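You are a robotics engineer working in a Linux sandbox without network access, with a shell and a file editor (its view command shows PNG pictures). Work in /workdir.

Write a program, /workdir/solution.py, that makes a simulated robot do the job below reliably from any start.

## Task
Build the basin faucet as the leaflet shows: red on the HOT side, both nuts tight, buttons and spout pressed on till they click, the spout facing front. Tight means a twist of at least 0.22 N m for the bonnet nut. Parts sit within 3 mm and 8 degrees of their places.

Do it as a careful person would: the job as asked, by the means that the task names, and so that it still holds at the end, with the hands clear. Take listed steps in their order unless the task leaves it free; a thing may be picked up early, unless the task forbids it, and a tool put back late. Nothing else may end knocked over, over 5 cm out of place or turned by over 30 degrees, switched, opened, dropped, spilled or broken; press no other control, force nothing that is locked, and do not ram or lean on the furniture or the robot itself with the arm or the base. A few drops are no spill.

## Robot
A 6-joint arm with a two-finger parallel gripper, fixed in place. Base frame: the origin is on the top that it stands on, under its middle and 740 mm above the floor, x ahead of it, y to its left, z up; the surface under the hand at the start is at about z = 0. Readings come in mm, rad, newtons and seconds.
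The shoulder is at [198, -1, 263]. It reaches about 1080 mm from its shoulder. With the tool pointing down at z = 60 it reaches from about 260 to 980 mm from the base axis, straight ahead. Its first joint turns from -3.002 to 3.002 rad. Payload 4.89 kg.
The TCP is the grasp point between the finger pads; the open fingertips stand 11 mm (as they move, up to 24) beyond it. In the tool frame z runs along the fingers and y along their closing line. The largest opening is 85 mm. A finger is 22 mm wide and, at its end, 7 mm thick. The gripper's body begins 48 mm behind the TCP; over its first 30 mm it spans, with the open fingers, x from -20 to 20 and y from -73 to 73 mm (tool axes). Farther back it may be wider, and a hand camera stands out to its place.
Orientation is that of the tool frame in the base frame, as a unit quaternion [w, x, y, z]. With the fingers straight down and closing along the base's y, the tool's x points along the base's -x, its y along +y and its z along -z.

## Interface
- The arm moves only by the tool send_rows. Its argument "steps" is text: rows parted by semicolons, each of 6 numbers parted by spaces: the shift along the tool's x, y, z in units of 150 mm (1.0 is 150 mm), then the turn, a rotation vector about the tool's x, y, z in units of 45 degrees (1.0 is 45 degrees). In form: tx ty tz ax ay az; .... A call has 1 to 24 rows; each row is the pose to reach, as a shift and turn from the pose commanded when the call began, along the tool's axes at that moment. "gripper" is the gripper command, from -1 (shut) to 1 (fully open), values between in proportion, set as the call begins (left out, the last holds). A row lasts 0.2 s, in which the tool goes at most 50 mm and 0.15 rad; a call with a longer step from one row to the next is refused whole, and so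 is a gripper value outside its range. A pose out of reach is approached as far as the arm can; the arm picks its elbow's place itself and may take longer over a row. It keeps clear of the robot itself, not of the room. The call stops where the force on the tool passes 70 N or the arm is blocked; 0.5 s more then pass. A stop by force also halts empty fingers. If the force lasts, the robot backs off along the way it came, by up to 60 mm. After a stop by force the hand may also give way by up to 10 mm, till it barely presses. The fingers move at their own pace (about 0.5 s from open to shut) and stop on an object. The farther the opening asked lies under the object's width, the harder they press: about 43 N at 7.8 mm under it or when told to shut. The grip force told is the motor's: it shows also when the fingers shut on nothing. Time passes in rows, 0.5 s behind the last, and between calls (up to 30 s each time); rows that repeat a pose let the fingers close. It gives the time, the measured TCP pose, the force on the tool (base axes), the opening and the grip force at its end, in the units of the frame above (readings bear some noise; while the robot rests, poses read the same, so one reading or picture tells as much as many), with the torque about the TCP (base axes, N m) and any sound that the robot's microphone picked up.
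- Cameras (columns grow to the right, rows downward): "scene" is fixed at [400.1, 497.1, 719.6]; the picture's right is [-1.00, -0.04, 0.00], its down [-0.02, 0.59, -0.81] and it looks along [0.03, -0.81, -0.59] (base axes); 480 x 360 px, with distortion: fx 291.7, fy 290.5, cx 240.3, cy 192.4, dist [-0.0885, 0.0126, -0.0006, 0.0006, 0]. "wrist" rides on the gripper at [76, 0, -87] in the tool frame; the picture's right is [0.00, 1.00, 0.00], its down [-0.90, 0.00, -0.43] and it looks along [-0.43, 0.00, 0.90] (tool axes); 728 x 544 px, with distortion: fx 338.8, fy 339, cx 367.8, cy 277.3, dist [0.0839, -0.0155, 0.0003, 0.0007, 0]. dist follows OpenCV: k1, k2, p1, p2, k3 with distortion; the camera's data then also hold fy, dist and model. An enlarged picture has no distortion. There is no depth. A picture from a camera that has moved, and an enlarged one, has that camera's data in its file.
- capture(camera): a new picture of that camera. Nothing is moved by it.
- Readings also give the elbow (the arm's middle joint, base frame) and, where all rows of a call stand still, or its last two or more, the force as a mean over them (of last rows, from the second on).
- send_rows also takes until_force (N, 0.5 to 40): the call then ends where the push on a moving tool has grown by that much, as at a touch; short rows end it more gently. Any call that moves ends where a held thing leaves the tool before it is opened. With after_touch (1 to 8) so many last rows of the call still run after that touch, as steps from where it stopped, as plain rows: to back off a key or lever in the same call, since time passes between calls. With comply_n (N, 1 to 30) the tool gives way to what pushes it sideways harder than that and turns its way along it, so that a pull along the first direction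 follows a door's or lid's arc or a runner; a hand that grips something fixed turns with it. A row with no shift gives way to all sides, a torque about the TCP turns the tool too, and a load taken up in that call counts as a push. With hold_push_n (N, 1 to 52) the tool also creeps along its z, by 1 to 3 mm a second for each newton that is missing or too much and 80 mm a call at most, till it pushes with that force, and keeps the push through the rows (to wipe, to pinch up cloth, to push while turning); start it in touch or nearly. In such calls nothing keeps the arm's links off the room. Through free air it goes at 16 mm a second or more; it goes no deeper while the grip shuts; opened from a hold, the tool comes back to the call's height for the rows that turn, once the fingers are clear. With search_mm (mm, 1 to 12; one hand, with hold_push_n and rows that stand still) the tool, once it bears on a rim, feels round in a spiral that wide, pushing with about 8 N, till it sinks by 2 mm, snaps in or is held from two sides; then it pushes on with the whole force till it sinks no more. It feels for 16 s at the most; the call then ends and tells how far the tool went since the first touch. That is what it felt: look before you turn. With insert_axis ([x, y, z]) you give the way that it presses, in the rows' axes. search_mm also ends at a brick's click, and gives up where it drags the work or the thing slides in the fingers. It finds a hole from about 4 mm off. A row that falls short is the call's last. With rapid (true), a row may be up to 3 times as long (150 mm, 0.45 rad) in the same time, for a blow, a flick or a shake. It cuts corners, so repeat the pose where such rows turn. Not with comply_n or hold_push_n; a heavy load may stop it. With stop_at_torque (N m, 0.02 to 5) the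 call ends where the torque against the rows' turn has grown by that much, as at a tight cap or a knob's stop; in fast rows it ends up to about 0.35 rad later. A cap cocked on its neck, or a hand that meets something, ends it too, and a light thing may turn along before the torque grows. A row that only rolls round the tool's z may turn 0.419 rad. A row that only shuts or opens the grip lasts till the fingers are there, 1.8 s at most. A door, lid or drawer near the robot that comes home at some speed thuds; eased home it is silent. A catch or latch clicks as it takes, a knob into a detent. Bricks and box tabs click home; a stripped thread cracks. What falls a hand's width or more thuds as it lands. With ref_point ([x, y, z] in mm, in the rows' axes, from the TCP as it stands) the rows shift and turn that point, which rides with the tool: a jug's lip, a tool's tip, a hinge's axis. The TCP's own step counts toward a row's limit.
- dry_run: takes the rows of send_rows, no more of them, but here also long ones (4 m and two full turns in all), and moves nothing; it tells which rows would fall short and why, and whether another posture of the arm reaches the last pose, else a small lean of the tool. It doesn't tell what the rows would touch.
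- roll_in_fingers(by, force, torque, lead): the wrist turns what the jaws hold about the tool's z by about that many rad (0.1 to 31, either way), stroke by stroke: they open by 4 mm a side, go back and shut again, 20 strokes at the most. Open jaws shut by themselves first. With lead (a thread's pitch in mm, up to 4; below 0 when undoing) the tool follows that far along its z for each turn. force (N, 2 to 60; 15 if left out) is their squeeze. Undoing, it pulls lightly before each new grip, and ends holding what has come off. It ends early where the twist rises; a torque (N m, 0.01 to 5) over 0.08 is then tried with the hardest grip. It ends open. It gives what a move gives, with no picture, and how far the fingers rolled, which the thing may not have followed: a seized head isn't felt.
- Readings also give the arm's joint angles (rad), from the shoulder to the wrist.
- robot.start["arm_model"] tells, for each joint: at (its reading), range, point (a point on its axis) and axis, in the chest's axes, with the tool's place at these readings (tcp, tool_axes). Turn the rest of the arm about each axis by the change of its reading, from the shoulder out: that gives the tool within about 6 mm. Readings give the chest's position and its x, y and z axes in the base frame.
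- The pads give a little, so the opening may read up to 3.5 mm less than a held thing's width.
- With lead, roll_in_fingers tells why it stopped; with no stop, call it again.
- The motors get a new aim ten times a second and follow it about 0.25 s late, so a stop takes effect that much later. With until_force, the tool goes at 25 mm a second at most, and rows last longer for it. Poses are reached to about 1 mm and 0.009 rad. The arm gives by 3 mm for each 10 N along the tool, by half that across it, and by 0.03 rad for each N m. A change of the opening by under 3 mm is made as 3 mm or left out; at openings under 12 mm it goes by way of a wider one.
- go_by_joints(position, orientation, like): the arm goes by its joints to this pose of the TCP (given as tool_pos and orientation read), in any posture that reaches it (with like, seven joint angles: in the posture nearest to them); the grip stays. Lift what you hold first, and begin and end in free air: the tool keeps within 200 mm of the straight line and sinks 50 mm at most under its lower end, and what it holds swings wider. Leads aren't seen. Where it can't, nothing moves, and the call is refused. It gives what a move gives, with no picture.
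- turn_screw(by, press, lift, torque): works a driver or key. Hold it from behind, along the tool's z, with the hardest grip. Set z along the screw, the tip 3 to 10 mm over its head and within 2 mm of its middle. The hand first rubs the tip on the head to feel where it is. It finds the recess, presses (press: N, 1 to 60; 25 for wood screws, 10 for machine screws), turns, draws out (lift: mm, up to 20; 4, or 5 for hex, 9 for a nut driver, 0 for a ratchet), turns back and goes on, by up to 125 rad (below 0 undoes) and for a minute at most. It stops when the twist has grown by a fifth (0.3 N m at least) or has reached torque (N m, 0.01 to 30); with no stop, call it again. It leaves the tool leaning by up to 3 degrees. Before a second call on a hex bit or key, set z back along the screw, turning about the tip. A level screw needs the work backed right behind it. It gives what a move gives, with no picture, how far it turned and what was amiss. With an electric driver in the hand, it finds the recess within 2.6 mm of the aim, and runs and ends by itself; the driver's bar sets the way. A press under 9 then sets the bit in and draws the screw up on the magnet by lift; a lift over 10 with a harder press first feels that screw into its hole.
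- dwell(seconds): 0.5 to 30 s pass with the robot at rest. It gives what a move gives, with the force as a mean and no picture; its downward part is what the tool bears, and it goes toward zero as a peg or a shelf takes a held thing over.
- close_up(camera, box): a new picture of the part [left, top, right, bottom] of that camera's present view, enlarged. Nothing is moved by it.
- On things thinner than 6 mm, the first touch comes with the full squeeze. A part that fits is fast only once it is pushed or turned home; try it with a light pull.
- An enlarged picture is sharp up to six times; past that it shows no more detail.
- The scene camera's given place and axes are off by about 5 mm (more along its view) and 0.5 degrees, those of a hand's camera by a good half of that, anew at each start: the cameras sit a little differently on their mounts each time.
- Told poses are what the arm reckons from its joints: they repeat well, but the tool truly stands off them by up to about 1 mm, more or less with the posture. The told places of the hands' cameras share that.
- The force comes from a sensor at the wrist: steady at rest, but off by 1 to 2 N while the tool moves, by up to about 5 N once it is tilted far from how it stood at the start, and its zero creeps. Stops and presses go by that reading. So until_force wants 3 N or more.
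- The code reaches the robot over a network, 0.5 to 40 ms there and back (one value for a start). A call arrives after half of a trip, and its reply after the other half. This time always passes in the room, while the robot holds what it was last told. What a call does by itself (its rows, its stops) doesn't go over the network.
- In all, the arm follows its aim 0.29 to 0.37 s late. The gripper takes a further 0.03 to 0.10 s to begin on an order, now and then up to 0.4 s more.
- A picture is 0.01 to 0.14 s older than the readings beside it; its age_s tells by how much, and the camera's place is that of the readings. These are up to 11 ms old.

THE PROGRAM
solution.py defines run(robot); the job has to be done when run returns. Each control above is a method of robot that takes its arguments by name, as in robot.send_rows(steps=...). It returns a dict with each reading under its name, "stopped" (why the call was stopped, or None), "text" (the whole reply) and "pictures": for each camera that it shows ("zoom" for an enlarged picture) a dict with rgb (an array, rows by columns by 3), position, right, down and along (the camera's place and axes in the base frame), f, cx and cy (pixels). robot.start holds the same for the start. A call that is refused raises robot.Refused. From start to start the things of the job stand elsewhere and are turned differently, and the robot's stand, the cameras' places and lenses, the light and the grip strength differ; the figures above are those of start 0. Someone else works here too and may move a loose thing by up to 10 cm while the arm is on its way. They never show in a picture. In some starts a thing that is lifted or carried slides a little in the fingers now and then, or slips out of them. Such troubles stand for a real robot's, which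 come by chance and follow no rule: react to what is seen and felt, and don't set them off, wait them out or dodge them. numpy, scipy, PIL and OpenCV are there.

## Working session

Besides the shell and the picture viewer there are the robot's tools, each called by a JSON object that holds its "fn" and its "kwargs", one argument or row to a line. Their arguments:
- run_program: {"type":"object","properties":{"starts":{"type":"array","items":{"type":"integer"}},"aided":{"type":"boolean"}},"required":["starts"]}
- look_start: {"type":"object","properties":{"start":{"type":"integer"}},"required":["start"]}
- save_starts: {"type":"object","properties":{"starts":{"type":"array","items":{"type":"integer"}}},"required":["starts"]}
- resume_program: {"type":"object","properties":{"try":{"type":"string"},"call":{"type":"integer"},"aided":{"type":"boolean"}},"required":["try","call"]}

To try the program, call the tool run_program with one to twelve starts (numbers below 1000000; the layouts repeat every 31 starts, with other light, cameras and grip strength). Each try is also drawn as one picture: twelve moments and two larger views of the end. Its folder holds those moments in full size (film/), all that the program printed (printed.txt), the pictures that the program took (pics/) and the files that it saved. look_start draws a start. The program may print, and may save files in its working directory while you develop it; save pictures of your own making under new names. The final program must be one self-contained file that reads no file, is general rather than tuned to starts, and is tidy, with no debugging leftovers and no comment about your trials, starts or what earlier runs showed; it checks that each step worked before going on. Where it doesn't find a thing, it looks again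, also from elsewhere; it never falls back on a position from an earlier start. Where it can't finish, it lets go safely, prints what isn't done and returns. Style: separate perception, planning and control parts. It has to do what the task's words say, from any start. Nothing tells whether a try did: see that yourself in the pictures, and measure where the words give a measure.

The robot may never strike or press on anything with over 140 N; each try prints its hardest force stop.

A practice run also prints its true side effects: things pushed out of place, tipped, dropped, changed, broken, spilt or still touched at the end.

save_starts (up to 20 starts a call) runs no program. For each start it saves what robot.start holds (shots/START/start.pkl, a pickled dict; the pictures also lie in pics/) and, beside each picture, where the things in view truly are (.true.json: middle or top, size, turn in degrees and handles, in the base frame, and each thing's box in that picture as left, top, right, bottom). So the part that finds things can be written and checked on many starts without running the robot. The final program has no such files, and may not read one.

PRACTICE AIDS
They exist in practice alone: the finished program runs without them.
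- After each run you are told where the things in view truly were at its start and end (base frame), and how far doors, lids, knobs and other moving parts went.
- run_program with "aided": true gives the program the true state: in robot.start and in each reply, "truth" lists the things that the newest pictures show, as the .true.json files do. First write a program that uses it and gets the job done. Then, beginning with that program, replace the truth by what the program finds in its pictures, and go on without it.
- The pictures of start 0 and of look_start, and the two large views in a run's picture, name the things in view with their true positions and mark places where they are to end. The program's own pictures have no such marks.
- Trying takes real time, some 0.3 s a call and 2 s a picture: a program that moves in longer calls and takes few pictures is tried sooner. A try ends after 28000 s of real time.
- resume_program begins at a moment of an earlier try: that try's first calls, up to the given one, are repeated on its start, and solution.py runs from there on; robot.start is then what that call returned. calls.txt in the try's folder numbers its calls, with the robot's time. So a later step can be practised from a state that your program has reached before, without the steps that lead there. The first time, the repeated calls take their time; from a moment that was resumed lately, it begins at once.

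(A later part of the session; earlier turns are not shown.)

```bash
cd /workdir; cat src/80_skills.py
```

```text
# =====================================================================================================================
# Control: looking, taking and fitting
# =====================================================================================================================

HIGH = 360.0  # above everything on the bench
CALIBRATION_POSES = ((0, HIGH, 0.0), (0, 230, 0.0), (0, 230, 2.1), (0, 230, -2.1), (90, 300, -1.0))  # x, z, roll
SURVEY_SPOTS = ((250, -170), (-250, -170), (-250, 130), (250, 130))
SEARCH_SPOTS = ((0, 120), (-300, 280), (-430, 30), (-300, -100), (0, -80), (300, -100), (430, 30), (300, 280))
SEAL_GRIP = 23.0
TIGHT_TWIST, LEAST_TWIST = 0.28, 0.24  # N m
ATTEMPTS = 7
MOST_PRESS = 50.0
MOST_RISE = 2.8
CLICKS, SNAP_FITS = ("snap", "click"), ("red button", "blue button", "spout")


class Setback(Exception):
    """A step didn't go as planned."""


class Worker:
    """The robot at its bench, with what it knows and what it holds."""

    def __init__(self, robot):
        self.arm = Arm(robot)
        self.camera = Camera(robot, self.arm)
        self.kinematics = self.arm.kinematics
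        self.bench, self.grasp = None, None
        self.failed_grasps, self.been_to_seat = 0, False

    def planner(self, without=None):
        return Planner(self.bench, self.kinematics, self.arm.aim, without)

    def move(self, poses, opening=None):
        if not self.arm.follow(poses, opening):
            raise Setback(f"the arm stopped on its way ({self.arm.stopped})")

    def route_to(self, tool, opening=None):
        return self.planner().space.route(self.arm.aim, tool, max(round(self.arm.opening), opening or 0),
                                          self.grasp and self.grasp.load)

    def travel(self, tool, opening=None):
        self.move(self.route_to(tool, opening), opening)

    def go_straight(self, tool, step=30.0):
        self.move(paced([self.arm.aim, tool], step, 0.12))

    # ----- Looking -----------------------------------------------------------------------------------------------

    def find_bench(self):
        """Finds the faucet's body and calibrates the hand camera on it."""
        arm, kinematics = self.arm, self.kinematics
        guesses = [pose[:3, 3] for pose in body_guesses([self.camera.scene])]
        start = heading(arm.pose[:3, 3] - kinematics.shoulder)
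        ring = [kinematics.shoulder + 550 * level(start + swing) for swing in np.arange(0.4, 2.5, 0.5)]
        self.go_straight(shifted(arm.aim, (HIGH - arm.aim[2, 3]) * Z))
        for place in guesses + ring:
            over = pointing_down((*place[:2], HIGH), heading(place - kinematics.shoulder))
            self.move(kinematics.sweep(arm.aim, kinematics.within_reach(over)), MOST_OPENING)
            body = find_body(self.camera.wide(), place)
            if body is not None and self.calibrate(body):
                return
        raise Setback("the faucet's body wasn't found")

    def calibrate(self, body):
        tools, views = [], []
        for x, z, roll in CALIBRATION_POSES:
            tool = self.kinematics.within_reach(self.kinematics.pose(carry(body, (x, 0, z)), -Z, roll))
            self.move(self.kinematics.sweep(self.arm.aim, tool))
            tools.append(self.arm.pose)
            views.append(self.camera.zoom(carry(body, 60 * Z), 90))
        self.go_straight(shifted(self.arm.aim, (HIGH - self.arm.aim[2, 3]) * Z))
        error, mount, body = adjust_camera(views, body)
        if error > 0.35:
            return False
        self.camera.mount, self.bench = mount, Bench(body)
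        self.arm.adopt_offset(reading_offset(tools, views))
        return True

    def look_down(self, spot, facing, height=HIGH):
        """A wide view from above a spot, which like the heading is given in the body's frame."""
        tool = self.bench.body @ pointing_down((*spot, height), facing)
        self.travel(self.kinematics.within_reach(tool), MOST_OPENING)
        return self.camera.wide()

    def survey(self):
        """Maps the bench."""
        bench, views = self.bench, []
        side = np.sign(carry(inverse(bench.body), self.arm.pose[:3, 3])[0]) or 1
        for facing in (np.pi / 2, np.pi / 4, 3 * np.pi / 4):
            views += [self.look_down((side * x, y), facing) for x, y in SURVEY_SPOTS]
            bench.leaflet = find_leaflet(views, bench.body)
            bench.update_rack(views, bench.body[:3, 3], 560)
            if bench.leaflet is not None and bench.rack is not None:
                break
        for view in views:
            bench.update(view, view.eye, 520)

    def search(self, kind, near):
        """Looks for a part round a place, and then all over the bench."""
        bench = self.bench
        for tool in self.planner().viewpoints(Part("nut", rigid(near * [1, 1, 0])), 260)[:2]:
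            self.travel(tool, MOST_OPENING)
            bench.update(self.camera.wide(), near, 330)
            if bench.candidates(kind):
                return
        for facing, (x, y) in product((np.pi / 2, -np.pi / 2), SEARCH_SPOTS):
            view = self.look_down((x, y - 40 * np.sin(facing)), facing, 320)
            if kind in RACKED:
                bench.update_rack([view], view.eye, 350)
            bench.update(view, view.eye, 450)
            if bench.candidates(kind):
                return
        raise Setback(f"no {kind} was found")

    def close_view(self, part):
        return self.camera.zoom(part.middle, part.shape.radius + 12)

    def sight(self, expected):
        """Goes over a loose part and measures it; None if it isn't there."""
        bench, kind = self.bench, expected.kind
        first, *others = self.planner(expected).viewpoints(expected, 75 if kind in RACKED else 125)[:3]
        self.travel(first, 60)
        wide = self.camera.wide()
        if kind in RACKED:
            bench.update_rack([wide], expected.middle, 300)
        bench.update(wide, expected.middle, 220)
        part = min(bench.candidates(kind), key=lambda other: gap(other.pose, expected.pose), default=None)
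        if part is None or gap(part.pose, expected.pose) > 50:
            return None
        views = [self.close_view(part)]
        seen = pinpoint(views[0], part)
        if kind in RACKED or part.lean > 0.1 or seen.score < 0.7:
            for tool in others:
                self.travel(tool)
                views.append(self.close_view(part))
            seen = fit_freely(views, part)
        if seen.score < 0.25:
            bench.forget(part)
            return None
        part.pose = seen.pose
        return part

    def find(self, kind):
        near = self.arm.pose[:3, 3]
        for _ in range(6):
            if not self.bench.candidates(kind):
                self.search(kind, near)
            expected = self.bench.candidates(kind)[0]
            part, near = self.sight(expected), expected.middle
            if part is not None:
                return part
        raise Setback(f"no {kind} was seen clearly")

    def inspect(self, seat, most_rise=8):
        """The part that stands on a seat or up to so far above it, if there is one; looks from up to four sides."""
        stances = seat.stances(self.bench.body)
        expected, seen = Part(seat.kind, shifted(stances[0], most_rise / 2 * Z)), []
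        planner = self.planner()
        tools = planner.viewpoints(expected, 60)[:3]
        if gap(self.arm.pose, stances[0]) < 30 and planner.space.hidden(expected, carry(self.arm.pose, CAMERA_AT)) < 0.4:
            tools.insert(0, None)
        for tool in tools:
            if tool is not None:
                self.travel(tool, 60)
            view = self.camera.zoom(expected.middle, expected.shape.radius + most_rise / 2 + 8)
            seen.append(part_on_axis(view, seat.kind, stances, most_rise))
            if seen[-1].score > 0.45:
                break
        part = max(seen, key=lambda part: part.score)
        return part if part.score > 0.3 else None

    # ----- Taking and carrying -----------------------------------------------------------------------------------

    def take(self, part, seat):
        """Grips a part and lifts it. Each failure brings another grasp to the fore."""
        arm, grasps = self.arm, self.planner(part).grasps(part, seat)
        first = self.failed_grasps % max(1, len(grasps))
        self.failed_grasps += 1
        for grasp in grasps[first:] + grasps[:first]:
            tool = grasp.tool_for(part.pose)
            way = self.route_to(standoff(tool, part), grasp.opening)
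            if arm.can_follow([*way, tool]):
                break
        else:
            part.score /= 2
            raise Setback(f"there is no room to take the {part.kind}")
        self.move(way, grasp.opening)
        seen = pinpoint(self.close_view(part), part)
        if seen.score < 0.25 or gap(seen.pose, part.pose) > 4:
            raise Setback(f"the {part.kind} is no longer where it was")
        tool = grasp.tool_for(seen.pose)
        outer = standoff(tool, seen)
        self.go_straight(outer)
        if not arm.line(tool, 5, until_force=6) and separation(arm.pose, tool) > 2.5:
            self.go_straight(outer)
            raise Setback(f"the fingers met something on their way to the {part.kind}")
        width = arm.pinch(SEAL_GRIP) if part.kind == "seal" else arm.grip(0)
        if abs(width + 0.5 - grasp.width) > 3.5:
            arm.grip(grasp.opening)
            self.go_straight(outer)
            raise Setback(f"the fingers closed to {width:.0f} mm and missed the {part.kind}")
        self.bench.forget(part)
        self.grasp, self.failed_grasps = replace(grasp, load=Part(part.kind, inverse(arm.pose) @ seen.pose)), 0
        self.measure_load(settling=True)
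        self.go_straight(shifted(arm.aim, 32 * (seen.pose[:3, 2] if seen.lean < 0.2 else Z)), 12)

    def held(self):
        return Part(self.grasp.load.kind, self.arm.pose @ self.grasp.load.pose)

    def measure_load(self, settling=False):
        """Looks at the held part and notes how it sits in the hand; returns how far that has changed."""
        expected, tool, before = self.held(), self.arm.pose, self.grasp.load
        view = self.close_view(expected)
        seen = fit_in_hand(view, expected, tool)
        moved = np.linalg.norm(seen.middle - expected.middle)
        if seen.score < 0.45 or not settling and (moved > 0.7 or seen.score < 0.8 * before.score):
            slipped = fit_slipped(view, expected, tool)
            seen = slipped if slipped.score > seen.score + 0.08 else seen
        if seen.score < 0.2:
            raise Setback(f"the {seen.kind} doesn't sit in the hand as it should")
        self.grasp.load = Part(seen.kind, inverse(tool) @ seen.pose, seen.score)
        return separation(before.pose, self.grasp.load.pose)

    def bring(self, seat):
        """Carries the held part to over its seat, or over a free spot if it has to be taken anew."""
        near = self.held().middle
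        for _ in range(3):
            placing = self.planner().placing(self.grasp, seat, near)
            if placing is None:
                raise Setback(f"there is no room to set the {seat.kind} down")
            hover = shifted(placing.pose, (seat.hover - placing.pose[2, 3] if placing.on_seat else 20) * Z)
            self.been_to_seat |= placing.on_seat
            self.travel(self.grasp.tool_for(hover))
            if self.measure_load() < 8:
                break
        self.go_straight(self.grasp.tool_for(hover))
        rest = np.round(hover[:3, 3] - self.held().pose[:3, 3]) * [1, 1, 0]
        if rest.any():
            self.go_straight(shifted(self.arm.aim, rest))
        return placing

    # ----- Fitting -----------------------------------------------------------------------------------------------

    def height_over(self, pose):
        return self.held().pose[2, 3] - pose[2, 3]

    def lower(self, pose, push, beyond=3.5):
        """Lowers the held part to a pose and a little beyond, or till it bears with this force."""
        self.arm.shift(-(self.height_over(pose) + beyond) * Z, 4, until_force=push)

    def insert(self, seat, pose):
        """Lowers the held part onto its seat, feeling for the way in where it catches."""
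        arm, slack = self.arm, 5 if seat.kind == "spout" else 2.5
        if seat.kind == "seal":
            return self.lower(pose, 5, 0)
        self.lower(pose, 5)
        for reach in (0, 2, 3, 4):
            if self.height_over(pose) < slack or arm.heard(*CLICKS):
                return
            if reach:
                arm.rows([arm.aim] * 3, hold_push_n=12, search_mm=reach, insert_axis=[float(v) for v in -arm.aim[2, :3]])
            self.lower(pose, 12 if reach else 7)
        if self.height_over(pose) > slack:
            raise Setback(f"the {seat.kind} stuck {self.height_over(pose):.0f} mm above its seat")

    def press(self, travel):
        """Pushes down, harder each time, till something clicks."""
        deepest = self.arm.aim[2, 3] - travel
        for push in (12, 20, 30, 40):
            if not self.arm.heard(*CLICKS):
                self.arm.shift((deepest - 0.4 * push - self.arm.aim[2, 3]) * Z, 2.5, until_force=push)
        if not self.arm.heard(*CLICKS):
            self.arm.rows([self.arm.aim] * 15, hold_push_n=MOST_PRESS)

    def release(self, opening):
        part, self.grasp = self.held(), None
        self.arm.grip(opening)
        self.go_straight(standoff(self.arm.aim, part))
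        return part

    def press_button(self, button):
        """Presses a button home with the tips of the shut fingers."""
        top = carry(button.pose, (button.shape.hull[:, 2].max() + fingertip(0) + 5) * Z)
        tool = self.planner(button).upright_at(top, 0)
        self.travel(shifted(tool, 15 * Z), 0)
        self.go_straight(tool)
        self.press(10)
        self.go_straight(shifted(tool, 25 * Z))

    def push_seal_down(self, seat):
        """Runs the fingertips down both sides of the spigot."""
        top = carry(self.bench.body, seat.at + (SHAPES["seal"].hull[:, 2].max() + fingertip(19)) * Z)
        tool = self.planner().upright_at(top, 19)
        self.travel(shifted(tool, 35 * Z), 19)
        self.arm.line(tool, 3, until_force=8)
        self.go_straight(shifted(tool, 45 * Z), 10)

    def tighten(self, nut):
        """Runs a nut down its thread stroke by stroke and pulls it tight."""
        arm, (band,) = self.arm, BANDS["nut"]
        position, opening = carry(nut.pose, (band.spot[2] - band.depth + fingertip(band.width)) * Z), band.width + 11
        first, last = self.planner(nut).wrench_arc(position, opening)
        tool, turned, twist = self.kinematics.pose(position, -Z, first), 0.0, 0.0
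        whole_way = 2 * np.pi * THREAD_LENGTH / THREAD_PITCH
        self.travel(shifted(tool, 45 * Z), opening)
        arm.line(tool, 5, until_force=6)
        while twist < LEAST_TWIST and turned < 2 * whole_way:
            arm.roll(first - self.kinematics.roll(arm.aim))
            self.go_straight(shifted(tool, -THREAD_LENGTH * min(1, turned / whole_way) * Z))
            if abs(arm.grip(band.width - 3) + 0.5 - band.width) > 2:
                arm.grip(opening)
                break
            ran_freely = arm.roll(last - first - 0.15, stop_at_torque=0.15)
            if not ran_freely or turned > whole_way:
                twist = self.pull_tight(last + 0.1)
            turned += max(0.5, self.kinematics.roll(arm.aim) - first)
            arm.grip(opening)
        self.go_straight(shifted(arm.aim, 60 * Z))
        if twist < LEAST_TWIST:
            raise Setback("the nut didn't come tight")

    def pull_tight(self, last_roll):
        """Turns the nut in small steps with a firm grip and returns the twist that it bore in the last two."""
        arm, twists = self.arm, [0.0, 0.0]
        arm.grip(0)
        while min(twists[-2:]) < TIGHT_TWIST and self.kinematics.roll(arm.aim) < last_roll:
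            arm.roll(0.018 if twists[-1] > 0.12 else 0.036)
            twists.append(arm.moment[2])
            if len(twists) > 9 and max(twists[-3:]) < max(twists[:-3]) + 0.02:
                break
        return min(twists[-2:])

    def put_on(self, seat, part):
        """Takes a part to its seat, by way of the table if it has to be gripped anew."""
        for _ in range(5):
            if self.grasp is None:
                self.take(part or self.find(seat.kind), seat)
            placing, part = self.bring(seat), None
            if placing.on_seat:
                break
            self.lower(placing.pose, 4)
            self.bench.loose.append(self.release(placing.opening))
        else:
            raise Setback(f"the {seat.kind} couldn't be taken in a way to fit it")
        self.insert(seat, placing.pose)
        if seat.kind == "spout":
            self.press(22)
        self.release(placing.opening)

    def make_fast(self, seat):
        """Sees to it that the part on a seat is home, tight or clicked in."""
        part = self.inspect(seat)
        if seat.kind == "seal" and (part is None or self.rise(part, seat) > MOST_RISE):
            self.push_seal_down(seat)
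            part = self.inspect(seat)
        if part is None or self.rise(part, seat) > seat.rest + MOST_RISE:
            raise Setback(f"the {seat.kind} isn't down on its seat")
        if seat.kind == "nut":
            self.tighten(part)
            part = self.inspect(seat)
        elif "button" in seat.kind and not self.arm.heard(*CLICKS):
            self.press_button(part)
            part = self.inspect(seat)
        if part is None or self.rise(part, seat) > MOST_RISE:
            raise Setback(f"the {seat.kind} isn't home")
        if seat.kind in SNAP_FITS and not self.arm.heard(*CLICKS):
            raise Setback(f"the {seat.kind} didn't click")

    def rise(self, part, seat):
        return carry(inverse(self.bench.body), part.pose[:3, 3])[2] - seat.at[2]

    def build_in(self, seat):
        """Does one step of the leaflet. After a setback it goes on from what it then finds."""
        self.arm.sounds.clear()
        self.failed_grasps, self.been_to_seat = 0, False
        for _ in range(ATTEMPTS):
            try:
                there = self.inspect(seat, 30) if self.been_to_seat and self.grasp is None else None
                if there is None or self.rise(there, seat) > seat.rest + MOST_RISE and seat.kind != "seal":
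                    self.put_on(seat, there)
                self.make_fast(seat)
                self.bench.fitted.append(Part(seat.kind, seat.poses(self.bench.body)[0]))
                return
            except Setback as setback:
                print(f"{seat.name}: {setback}")
                self.recover()
        raise Setback(f"the {seat.name} failed {ATTEMPTS} times")

    def recover(self):
        """Gets the hand clear after a setback, and finds out whether it still holds its part."""
        arm = self.arm
        arm.shift(40 * Z, 10)
        if self.grasp is not None and (abs(arm.opening + 0.5 - self.grasp.width) > 3.5 or not self.sees_load()):
            self.grasp = None

    def sees_load(self):
        try:
            self.measure_load()
        except Setback:
            return False
        return True

    def let_go(self):
        """Sets down what the hand still holds and takes the hand clear of the work."""
        if self.grasp is not None:
            placing = self.planner().on_table(self.grasp, self.held().middle)
            if placing is not None:
                self.travel(self.grasp.tool_for(shifted(placing.pose, 20 * Z)))
                self.lower(placing.pose, 4)
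                self.release(placing.opening)
        self.arm.line(self.kinematics.within_reach(shifted(self.arm.aim, (HIGH - self.arm.aim[2, 3]) * Z)))
```

```bash
cd /workdir; cat src/40_parts.py src/25_fit.py
```

```text
# =====================================================================================================================
# Perception: finding the parts
# =====================================================================================================================

SIGNATURES = {"red cartridge": ("red",), "blue cartridge": ("blue",), "red button": ("red",), "blue button": ("blue",),
              "nut": ("brass",), "cover": ("white",), "handle": ("white",), "seal": ("rubber",)}
SURE_SCORE, LEAST_SCORE = 0.6, 0.35


@dataclass(eq=False)
class Part:
    kind: str
    pose: np.ndarray
    score: float = 1.0

    @property
    def shape(self):
        return SHAPES[self.kind]

    @property
    def middle(self):
        return carry(self.pose, self.shape.middle)

    @property
    def hull(self):
        return carry(self.pose, self.shape.hull)

    @property
    def lean(self):
        return angle_between(self.pose[:3, 2], Z)


@cache
def resting_poses(kind, upright):
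    """The poses in which a part can rest at the origin of a level surface: standing, or else in any other way."""
    turns = np.radians(np.arange(0, 90, 10)) if kind == "handle" else [0.0]
    if upright:
        return [rigid(turn=angle * Z) for angle in turns]
    poses = []
    for lean in np.radians(TOPPLED_LEANS[kind]):
        pose = rigid(turn=lean * Y)
        pose = shifted(pose, -carry(pose, SHAPES[kind].skin[0])[:, 2].min() * Z)
        poses += [rigid(turn=angle * Z) @ pose for angle in (np.radians(np.arange(0, 360, 15)) if lean < 3 else turns)]
    return poses


def spots_of(view, material):
    """Pixels in the middle of small patches of a material."""
    patch = cv2.GaussianBlur(view.materials[material] * (1 - view.materials["table"]) * view.clear, (0, 0), 1.0)
    mask = cv2.morphologyEx((patch > 0.35).astype(np.uint8), cv2.MORPH_CLOSE, np.ones((5, 5), np.uint8))
    count, labels, stats, middles = cv2.connectedComponentsWithStats(mask)
    spots = []
    for label in range(1, count):
        scale = view.scale_at(view.on_level(middles[label], 10)[0])
        if stats[label, cv2.CC_STAT_AREA] > max(12, 30 * scale ** 2) and stats[label, 2:4].max() < 140 * scale:
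            pixels = np.argwhere(labels == label)[:, ::-1].astype(np.float32)
            pieces = int(np.ceil(stats[label, 2:4].max() / (70 * scale)))
            spots += list(cv2.kmeans(pixels, pieces, None, (cv2.TERM_CRITERIA_MAX_ITER, 10, 0), 1, cv2.KMEANS_PP_CENTERS)[2])
    return spots


def best_part(view, pixel, kinds, floor=0.0, reach=16.0):
    """The part that explains the picture best round this pixel."""
    point = view.on_level(pixel, floor + 15)[0]
    window = view.window(point, 62 + reach, np.clip(1.4 * view.scale_at(point), 1.2, 2.0))
    found = []
    for upright in (True, False):
        for kind in kinds:
            shape, rough = SHAPES[kind], []
            for pose in resting_poses(kind, upright):
                middle = carry(pose, shape.middle)
                start = shifted(pose, view.on_level(pixel, floor + middle[2])[0] - middle)
                rough.append(slide(window, shape, start, reach, floor == 0))
            for _, pose in sorted(rough, key=lambda fit: -fit[0])[:2]:
                pose = refine([window], shape, pose, (2, 2, 0.01, 1e-4, 1e-4, 0.1), 2.5)[1]
                score = slide(window, shape, pose, 0.5, floor == 0)[0]
                found.append(Part(kind, pose, score if upright else 0.9 * score))
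        if max(part.score for part in found) > SURE_SCORE:
            break
    return max(found, key=lambda part: part.score)


def distinct(parts):
    """Drops the parts that would lie inside a likelier one."""
    kept = []
    for part in sorted(parts, key=lambda part: -part.score):
        if all(np.linalg.norm((part.middle - other.middle)[:2]) > 17 for other in kept):
            kept.append(part)
    return kept


def parts_in(view, inside):
    """The small parts on the table that a view shows at places which pass this test."""
    found = []
    for material in ("red", "blue", "white", "brass", "rubber"):
        kinds = [kind for kind, signature in SIGNATURES.items() if material in signature]
        for pixel in spots_of(view, material):
            if inside(view.on_level(pixel, 10)[0]) and not any(covers(view, part, pixel) for part in found):
                part = best_part(view, pixel, kinds)
                if part.score > LEAST_SCORE:
                    found.append(part)
    return distinct(found)


def covers(view, part, pixel):
    hull = cv2.convexHull(view.project(carry(part.pose, part.shape.skin[0][::5])).astype(np.float32))
    return part.score > 0.45 and cv2.pointPolygonTest(hull, tuple(map(float, pixel)), True) > -2


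def has_gone(view, part):
    """Whether the view shows bare table where the part was."""
    points = carry(part.pose, part.shape.face(carry(inverse(part.pose), view.eye))[0])
    points = points[view.shows(points)]
    return len(points) > 60 and sample(view.materials["table"], view.project(points[None])).mean() > 0.75


def part_on_rack(views, kind, rack):
    """The spout or the rod at its place on the rack, turned and leaning as the views show it."""
    shape, pose = SHAPES[kind], rack @ rigid(RACKED[kind])
    views = [view for view in views if view.shows(carry(pose, shape.hull)).mean() > 0.3]
    if kind == "spout":
        windows = [view.window(carry(pose, 90 * Z), 130, 1.2) for view in views]
        pose = max((pose @ rigid(turn=angle * Z) @ rigid(turn=0.04 * Y) for angle in np.radians(np.arange(0, 360, 6))),
                   key=lambda pose: sum(slide(window, shape, pose, 3)[0] for window in windows))
    score = 0.0
    for reach in (5, 2) if views else ():
        score, pose = refine(views, shape, pose, (2, 2, 0.3, 0.05, 0.05, 0.1 if kind == "spout" else 1e-4), reach, pose)
    return Part(kind, pose, score)


def spin_spread(part):
    """How freely a fit may turn a part about the vertical; a round one that stands shows no such turn."""
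    return 0.1 if part.kind in ("handle", "spout") or 0.5 < part.lean < 2.6 else 1e-4


def pinpoint(view, part):
    """The part as a close view shows it, shifted on its level from where it is expected."""
    rough = slide(view.window(part.middle, part.shape.radius + 12, 2.5), part.shape, part.pose, 5)[1]
    score, pose = refine([view], part.shape, rough, (2, 2, 0.01, 1e-4, 1e-4, spin_spread(part) / 3))
    return Part(part.kind, pose, score)


def fit_freely(views, part):
    """The part as close views from several sides show it, however it leans."""
    fits = []
    for reaches in ((2,), (5, 2), (9, 5, 2)):
        pose = part.pose
        for reach in reaches:
            score, pose = refine(views, part.shape, pose, (3, 3, 2, 0.08, 0.08, spin_spread(part)), reach)
        fits.append(Part(part.kind, pose, score))
    return max(fits, key=lambda fit: fit.score)


def fit_in_hand(view, part, tool):
    """A held part as a close view shows it, if it has only settled between the pads."""
    spreads = (1.5, 0.7, 0.05, 0.003, 0.02 if part.shape.radius > 33 else 0.004, spin_spread(part) / 10)
    fits = [refine([view], part.shape, shifted(part.pose, aside * tool[:3, 0]), spreads, 1.2, tool @ rigid(15 * Z))
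            for aside in (0, -1.5, 1.5)]
    score, pose = max(fits, key=lambda fit: fit[0])
    return Part(part.kind, pose, score)


def fit_slipped(view, part, tool):
    """A held part as a close view shows it, if it may have slid down or swung between the pads."""
    pads = tool @ rigid(15 * Z)
    window = view.window(part.middle, part.shape.radius + 20, 3.0)
    rough = [slide(window, part.shape, shifted(pads @ rigid(turn=swing * Y) @ inverse(pads) @ part.pose, -sink * Z), 3)
             for sink in (0, 2, 4, 7, 10, 14) for swing in (0, 0.1, -0.1, 0.22, -0.22, 0.36, -0.36)]
    fits = [refine([view], part.shape, pose, (1.0, 0.7, 1.5, 0.005, 0.06, spin_spread(part) / 10), 1.5, pads)
            for _, pose in sorted(rough, key=lambda fit: -fit[0])[:4]]
    score, pose = max(fits, key=lambda fit: fit[0])
    return Part(part.kind, pose, score)


def part_on_axis(view, kind, poses, most_rise):
    """A part that stands at one of these poses, or up to so far above it."""
    shape = SHAPES[kind]
    window = view.window(carry(poses[0], shape.middle + most_rise / 2 * Z), shape.radius + most_rise / 2 + 6, 3.0)
    rough = [slide(window, shape, shifted(pose, rise * Z), 1) for pose in poses for rise in np.arange(0, most_rise + 1, 2)]
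    likelihood, pose = max(rough, key=lambda fit: fit[0])
    part = Part(kind, pose)
    lean = 0.03 if kind in RACKED else 0.005
    score, pose = refine([view], shape, pose, (0.15, 0.15, 2, lean, lean, spin_spread(part)), 1.5, pose)
    return Part(kind, pose, np.sqrt(likelihood * score))


# =====================================================================================================================
# Perception: fitting models to pictures
# =====================================================================================================================

FINE_SCALE = 6.0


def drawn_outline(view, shape, pose):
    """The outline points that show, in the shape's frame, with their pixels and the outline's normals there."""
    points, tangents = shape.outline(carry(inverse(pose), view.eye))
    pixels = view.project(carry(pose, points))
    along = unit(view.project(carry(pose, points + 0.1 * tangents)) - pixels)
    return points, pixels, along[:, ::-1] * [1, -1]


def patches(image, pixels, reach):
    """The squares of an image round these pixels."""
    size = 2 * reach + 1
    squares = np.lib.stride_tricks.sliding_window_view(np.pad(image, size), (size, size))
    columns, rows = (np.clip(pixels.round().astype(int) + size - reach, 0, np.array(squares.shape[1::-1]) - 1)).T
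    return squares[rows, columns]


def halo(window, shape, pose):
    """Pixels of a band just outside the shape's silhouette."""
    scale = window.scale_at(carry(pose, shape.middle))
    outside = np.ones(window.clear.shape, np.uint8)
    columns, rows = np.clip(window.project(carry(pose, shape.skin[0])).round().astype(int), 0, np.array(outside.shape[::-1]) - 1).T
    outside[rows, columns] = 0
    distance = cv2.distanceTransform(outside, cv2.DIST_L2, 3) / scale
    pixels = np.argwhere((distance > 2.5) & (distance < 5))[:, ::-1]
    return pixels[::max(1, len(pixels) // 120)]


def likeness(window, shape, pose, reach, on_table):
    """How well edges and colours match the shape, for each shift of its image by up to so many pixels."""
    _, pixels, normals = drawn_outline(window, shape, pose)
    directions = np.round(np.arctan2(normals[:, 1], normals[:, 0]) / np.pi * DIRECTIONS).astype(int) % DIRECTIONS
    edges = sum(patches(window.edges[k], pixels[directions == k], reach).sum(0) for k in set(directions))
    edges = edges / np.maximum(patches(window.clear, pixels, reach).sum(0), 0.6 * len(normals))
    points, areas, materials = shape.face(carry(inverse(pose), window.eye))
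    pixels, colours, weight = window.project(carry(pose, points)), 1.0, 1e-6
    for material in set(materials) - {"any"}:
        chosen = materials == material
        right, seen = (np.tensordot(areas[chosen], patches(image, pixels[chosen], reach), 1)
                       for image in (window.materials[material] * window.clear, window.clear))
        share = np.sqrt(areas[chosen].sum())
        colours, weight = colours * ((right + 0.5) / (seen + 1.0)) ** (share / 50), weight + share / 50
    scores = edges * colours ** (1 / weight)
    if on_table:
        strange = (1 - window.materials["table"]) * window.clear
        scores *= (1 - patches(strange, halo(window, shape, pose), reach).mean(0)) ** 1.5
    return scores


def slide(window, shape, pose, reach, on_table=False):
    """Shifts a pose by up to so many mm across the line of sight to where it fits best, and returns the score and
    that pose, at its former height."""
    middle = carry(pose, shape.middle)
    span = max(1, round(reach * window.scale_at(middle)))
    scores = likeness(window, shape, pose, span, on_table)
    row, column = np.unravel_index(scores.argmax(), scores.shape)
    spot = window.on_level(window.project(middle) + [column - span, row - span], middle[2])[0]
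    return float(scores.max()), shifted(pose, spot - middle)


@dataclass
class Matches:
    """Outline points of a shape and the edges found for them in one view."""
    view: View
    points: np.ndarray
    pixels: np.ndarray
    normals: np.ndarray
    weights: np.ndarray
    scale: float

    def misses(self, pose, camera=None):
        return ((self.view.project(carry(pose, self.points), camera) - self.pixels) * self.normals).sum(1) / self.scale


def match_edges(view, shape, pose, reach):
    points, pixels, normals = drawn_outline(view, shape, pose)
    scale = view.scale_at(carry(pose, shape.middle))
    shown = view.shows(carry(pose, points)) if len(points) else np.zeros(0, bool)
    points, pixels, normals = points[shown], pixels[shown], normals[shown]
    if not len(points):
        return Matches(view, points, pixels, normals, np.zeros(0), scale)
    span = max(2.0, reach * scale)
    steps = np.arange(-round(2 * span) - 2, round(2 * span) + 3) / 2
    across = pixels[:, None] + steps[:, None] * normals[:, None]
    colours = sum(sample(view.smooth, across + side * normals[:, None, ::-1] * [1, -1]) for side in (-1.5, 0, 1.5)) / 3
    change = colours[:, 2:] - colours[:, :-2]
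    slope = np.linalg.norm(change - 0.3 * change.mean(2, keepdims=True), axis=2) / (colours.mean((1, 2))[:, None] + 25)
    before, here, after = slope[:, :-2], slope[:, 1:-1], slope[:, 2:]
    merit = np.sqrt(here) * np.exp(-0.7 * (steps[2:-2] / span) ** 2) * (here >= before) * (here > after)
    best = np.arange(len(points)), merit.argmax(1)
    offset = steps[2:-2][best[1]] + np.clip(
        0.25 * (after[best] - before[best]) / (2 * here[best] - before[best] - after[best] + 1e-9), -0.25, 0.25)
    weights = ramp(here[best], 0.008, 0.04) * (merit[best] > 0)
    return Matches(view, points, pixels + offset[:, None] * normals, normals, weights, scale)


def robust_fit(misses, weights, spreads, tolerance):
    """Gauss-Newton from zero for parameters that are expected within these spreads; outliers lose their weight."""
    scaled, nudges = np.zeros(len(spreads)), 1e-4 * np.eye(len(spreads))
    miss = misses(scaled)
    slopes = np.column_stack([(misses(nudge * spreads) - miss) / 1e-4 for nudge in nudges])
    for _ in range(6):
        trust = weights / (1 + (miss / tolerance) ** 2) ** 2 / (3 * tolerance) ** 2
        scaled -= np.linalg.solve(slopes.T @ (trust[:, None] * slopes) + np.eye(len(spreads)),
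                                  slopes.T @ (trust * miss) + scaled)
        miss = misses(scaled * spreads)
    return scaled * spreads


def refine(views, shape, pose, spreads, reach=1.5, pivot=None):
    """Fits a pose to the edges. It may shift and turn about the pivot's axes, each by about its spread. Returns
    the share of the outline that was found, and the pose."""
    pivot = rigid(carry(pose, shape.middle)) if pivot is None else pivot
    spreads = np.array(spreads, float)
    for step in (reach, reach, reach / 2, min(reach / 3, 0.5), 0.35):
        matches = [match_edges(view, shape, pose, step) for view in views]
        weights = np.concatenate([found.weights for found in matches])
        if weights.sum() < 5:
            return 0.0, pose
        local = inverse(pivot) @ pose

        def moved(change):
            return pivot @ rigid(change[:3], change[3:]) @ local

        def misses(change):
            return np.concatenate([found.misses(moved(change)) for found in matches])

        change = robust_fit(misses, weights, spreads, 0.4 * step)
        pose = moved(change)
    close = max(0.25, 0.7 / min(found.scale for found in matches))
    return float((weights * (np.abs(misses(change)) < close)).mean()), pose


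def adjust_camera(views, body):
    """Fits the body's pose together with a correction of the hand camera's mounting to views from several sides."""
    mount = np.eye(4)
    singles = []
    for view in views:
        middle = carry(body, BODY.middle)
        rough = max((slide(view.window(middle, 110, 1.3), BODY, body @ rigid(turn=angle * Z), 16)
                     for angle in np.radians([-4, -2, 0, 2, 4])), key=lambda found: found[0])[1]
        singles.append(refine([view], BODY, rough, (3, 3, 5, 0.01, 0.01, 0.03), 2.0)[1])
    spreads = np.array([4, 4, 4, 0.01, 0.01, 0.01, 10, 10, 0.5, 0.002, 0.002, 0.05])
    for reach, tolerance in ((0.6, 5.0), (0.6, 0.4), (0.5, 0.25)):
        matches = [match_edges(view, BODY, single, reach) for view, single in zip(views, singles)]

        def misses(change):
            pose = body @ rigid(change[6:9], change[9:])
            return np.concatenate([found.misses(pose, found.view.pose @ mount @ rigid(change[:3], change[3:6]))
                                   for found in matches])

        change = robust_fit(misses, np.concatenate([found.weights for found in matches]), spreads, tolerance)
        error = float(np.median(np.abs(misses(change))))
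        mount, body = mount @ rigid(change[:3], change[3:6]), body @ rigid(change[6:9], change[9:])
    return error, mount, body


def reading_offset(tools, views):
    """The level shift that brings the tool's readings in line with the camera's, from views at several rolls."""
    terms = np.vstack([np.column_stack([tool[:3, :3], X, Y]) for tool in tools])
    arms = np.concatenate([view.eye - tool[:3, 3] for tool, view in zip(tools, views)])
    return np.r_[np.linalg.lstsq(terms, arms, rcond=None)[0][3:], 0]
```

```bash
cd /workdir; cat dev/lg.py dev/dbg.py dev/plan_test.py dev/tr.sh dev/p1.py dev/mk.sh; ls runs | tail -40
```

```text
from vis import *
def load(run): return pickle.load(open(f'/workdir/runs/{run}/log.pkl','rb'))
def view_of(e):
    p=dict(e['pic']); p['rgb']=cv2.imdecode(e['jpg'],1)
    v=View.of(p); v.pose=v.pose@e['mount']; v.learn_table_colour(e['table'])
    for box in hand_boxes(round(e['opening']))[:FINGER_BOXES]: v.cover(carry(e['tool'],box_corners(box)),0.5 if p.get('dist') is None else 2)
    return v
def bench_of(e):
    b=e['bench']; B=Bench(b['body']); B.rack=b['rack']; B.leaflet=b['leaflet']
    B.loose=[Part(*p) for p in b['loose']]; B.fitted=[Part(*p) for p in b['fitted']]; return B
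def entry(L,n): return next(e for e in L if e['n']==n)
def calls(run,word):
    return [int(l.split()[0][1:]) for l in open(f'/workdir/runs/{run}/trace.txt') if word in l]


# ---------------- development trace ----------------
import pickle as _pk, time as _time, traceback as _tb
np.set_printoptions(suppress=True, linewidth=220, precision=2)
_LOG=[]; _F=open('trace.txt','w'); _S={'t':0,'n':0,'w':None,'truth':[]}
def _p(*a): print(f"[{_S['n']} {_S['t']:.0f}s]",*a,file=_F,flush=True)
def _b(p):
    w=_S['w']
    return (carry(inverse(w.bench.body),p) if w and w.bench else np.array(p)).round(1)
def _d(x):
    if isinstance(x,Part): return f"{x.kind}@{_b(x.pose[:3,3])} lean{np.degrees(x.lean):.1f} q{x.score:.2f}"
    if isinstance(x,Grasp): return f"Grasp(c{x.cost:.1f} o{x.opening:.0f} w{x.width} fit{int(x.can_fit)} tilt{np.degrees(np.pi-x.load.lean):.0f} {x.load.pose[:3,3]})"
    if isinstance(x,Placing): return f"Placing(c{x.cost:.1f} o{x.opening:.0f} seat{int(x.on_seat)} {_b(x.pose[:3,3])})"
    if isinstance(x,Seat): return x.name
    if isinstance(x,(list,tuple)): return '['+', '.join(map(_d,x[:3]))+']'
    if isinstance(x,(float,np.floating)): return f"{x:.2f}"
    if isinstance(x,np.ndarray): return str(x.round(2)) if x.size<7 else ''
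    return '' if isinstance(x,(View,Worker,Planner,Bench,Shape)) else str(x)
def _wrap(owner,name,args=True,keep=False):
    f=owner[name] if isinstance(owner,dict) else getattr(owner,name)
    def g(*a,**k):
        t=_time.process_time(); r=f(*a,**k); t=_time.process_time()-t
        _p(name,' '.join(s for s in map(_d,a) if s) if args else '','->',_d(r),f'({t:.1f}s)' if t>1.5 else '')
        return r
    if isinstance(owner,dict): owner[name]=g
    else: setattr(owner,name,g)
for _n in ('pinpoint','fit_freely','fit_in_hand','fit_slipped','part_on_axis','part_on_rack','reading_offset'): _wrap(globals(),_n,False)
_wrap(Planner,'grasps'); _wrap(Planner,'wrench_arc'); _wrap(Worker,'bring'); _wrap(Worker,'measure_load'); _wrap(Worker,'pull_tight'); _wrap(Worker,'search'); _wrap(Worker,'build_in'); _wrap(Worker,'inspect'); _wrap(Arm,'pinch'); _wrap(Worker,'push_seal_down')
_up=Bench.update
def _update(self,view,middle,radius):
    _up(self,view,middle,radius); _p('bench',', '.join(f"{p.kind[:7]}{_b(p.middle)[:2].round().astype(int)}{p.score:.2f}"+(f" L{np.degrees(p.lean):.0f}" if p.lean>0.1 else '') for p in self.loose if np.linalg.norm((p.middle-middle)[:2])<radius))
Bench.update=_update
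_ac=adjust_camera
def adjust_camera(v,b):
    r=_ac(v,b); _p('calib',round(r[0],3),r[1][:3,3],turn_of(r[1])*1000,r[2][:3,3],turn_of(r[2])*1000); return r
_si=Setback.__init__
def _sinit(self,*a): _si(self,*a); _p('SETBACK',*a)
Setback.__init__=_sinit
_wi=Worker.__init__
def _winit(self,r): _S['w']=self; _wi(self,r)
Worker.__init__=_winit
class _Robot:
    def __init__(s,r): s.r=r; s.start=r.start; s.Refused=r.Refused
    def __getattr__(s,name):
        f=getattr(s.r,name)
        def g(**k):
            r=f(**k); _S['n']+=1; _S['t']=r.get('time',_S['t']); w=_S['w']
            if r.get('truth'): _S['truth']=r['truth']
            if name in('capture','close_up'):
                pic=r['pictures']['wrist' if name=='capture' else 'zoom']
                _LOG.append(dict(n=_S['n'],pic={k:v for k,v in pic.items() if k!='rgb'},jpg=cv2.imencode('.png',pic['rgb'])[1],tool=w.arm.pose,opening=w.arm.opening,mount=w.camera.mount,table=w.camera.table_colour,truth=r.get('truth'),load=w.grasp and (w.grasp.load.kind,w.grasp.load.pose),
                    bench=w.bench and dict(body=w.bench.body,rack=w.bench.rack,leaflet=w.bench.leaflet,loose=[(p.kind,p.pose,p.score) for p in w.bench.loose],fitted=[(p.kind,p.pose) for p in w.bench.fitted])))
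                if w.bench and r.get('truth'):
                    near=[t for t in r['truth'] if np.hypot(*(np.array(t['centre'])-w.arm.pose[:3,3])[:2])<25]
                    if near: _p('   truth',[(t['name'][-6:],tuple(_b(t['centre'])[:2].tolist()),t['foot_top_z'][0],t['tilt'],t['yaw']) for t in near[-3:]])
                    odd=[t for t in r['truth'] if name=='capture' and t['tilt']>5 and t['name']!='leaflet']
                    if odd: _p('   odd',[(t['name'][-6:],tuple(_b(t['centre'])[:2].tolist()),t['foot_top_z'],t['tilt'],t['yaw']) for t in odd])
            elif name=='dry_run':
                if r.get('would fall short'): _p('  dry',r['would fall short'][-140:])
            else:
                o={a:b for a,b in k.items() if a not in('steps','insert_axis')}
                extra=[l for l in r['text'].split('\n') if l.split(':')[0] not in ('time','tool_pos','orientation','wrist_force','moment','width','gripper_force','joint angles','elbow','chest position','chest axes','mean force',"joints allow a turn about the tool's z of")]
                extra=' | '.join(extra).replace("the force on the tool changed by as much as was asked; the commanded pose now lies on the row's line, as far along as the tool got",'touch')
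                n=k.get('steps','').count(';')+1
                if extra or set(o)-{'gripper'} or n<=2:
                    _p('  ',name[:4],n,{a:round(b,2) for a,b in o.items()} or '',_b(np.array(r['tool_pos'])+w.arm.offset),'j6',r['joint angles'][6],'F',r['wrist_force'],'Mz',r['moment'][2],'w',r['width'],'g',r['gripper_force'],extra[:260])
            return r
        return g
_run=run
def run(robot):
    try: _run(_Robot(robot))
    except Exception: _p(_tb.format_exc()); print(_tb.format_exc()[-500:])
    finally: _pk.dump(_LOG,open('log.pkl','wb')); _F.close()
import sys; sys.path.insert(0,'/workdir/dev')
from p import *
NAMES={'valve cartridge':'red cartridge','trim cover':'cover','cross handle':'handle','spout seal':'seal','bonnet nut':'nut','index button':'red button'}
for run in sys.argv[1:]:
    st,log=L(run); body=st['body']; kin=Kinematics(st['start0']); b=Bench(body); views=[]
    for t,r,p in log:
        if t!='survey': continue
        v=V(p,st); v.learn_table_colour(DEF); T=toolpose(r)
        for bx in hand_boxes(r['width'])[:10]: v.cover(carry(T,box_corners(bx)),2)
        views.append(v)
    t0=time.time(); b.leaflet=find_leaflet(views,body); b.update_rack(views,body[:3,3],560); print(run,'large',time.time()-t0)
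    for v in views: b.update(v,v.eye,520)
    print(time.time()-t0,[(p.kind,round(p.score,2),round(np.degrees(p.lean))) for p in b.loose])
    for seat in LEAFLET_STEPS:
        part=b.candidates(seat.kind)[0]; t0=time.time()
        gs=Planner(b,kin,T,part).grasps(part,seat); t1=time.time(); b.forget(part)
        if gs:
            g=gs[0]; pl=Planner(b,kin,T).placing(g,seat,part.middle)
            tool=g.tool_for(part.pose); way=Planner(b,kin,T).space.route(shifted(tool,32*Z),g.tool_for(shifted(pl.pose,(seat.hover-seat.at[2] if pl.on_seat else 20)*Z)),g.width,g.load)
            print(f"{seat.name:32s} {t1-t0:.1f}s {time.time()-t1:.1f}s cost {g.cost:.1f} tilt {np.degrees(np.pi-g.load.lean):.0f} open {g.opening} w {g.width} place {pl.cost:.1f} {pl.on_seat} {pl.opening} rows {len(way)} top {max(p[2,3] for p in way):.0f}")
        else: print(seat.name,'NONE',t1-t0)
        b.fitted.append(Part(seat.kind,seat.poses(body)[0]))
#!/bin/bash
# tr.sh run from to [pattern]
awk -v a=$2 -v b=$3 '{n=substr($1,2)+0; if(n>=a&&n<=b)print}' /workdir/runs/$1/trace.txt | grep -E "${4:-.}" | sed -e "s/the commanded pose is now the measured one//; s/the torque grew by the amount asked/TORQUE/; s/'until_force'/uf/; s/'gripper'/g/; s/   */ /g" | cut -c1-${W:-210}
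import re
def sub(path,old,new,count=1):
    s=open(path).read()
    assert s.count(old)>=1,(path,old[:60])
    assert count!=1 or s.count(old)==1,('ambiguous',path,old[:60])
    open(path,'w').write(s.replace(old,new))
def between(path,start,end,new):
    s=open(path).read(); i=s.index(start); j=s.index(end,i) if end else len(s)
    open(path,'w').write(s[:i]+new+s[j:])
#!/bin/bash
# usage: mk.sh [extra file]  -> builds lib (dev/sol.py) and solution.py
cd /workdir; cat src/[0-8]*.py > dev/sol.py; [ -f src/90_run.py ] && cat src/90_run.py >> dev/sol.py
cp dev/sol.py solution.py
for f in "$@"; do cat $f >> solution.py; done
python3 -c "import ast;ast.parse(open('/workdir/solution.py').read())"
014_start7
015_start10
015_start12
015_start18
015_start25
015_start26
015_start7
016_start7
017_start1
017_start10
017_start18
017_start7
018_start0
018_start13
018_start14
018_start15
018_start16
018_start2
018_start26
018_start27
018_start28
018_start3
018_start4
018_start6
019_start13
019_start14
019_start16
020_start7
021_start2
021_start7
022_start4
022_start7
023_start4
023_start7
024_start4
024_start7
025_start4
025_start7
026_start27
026_start7
```

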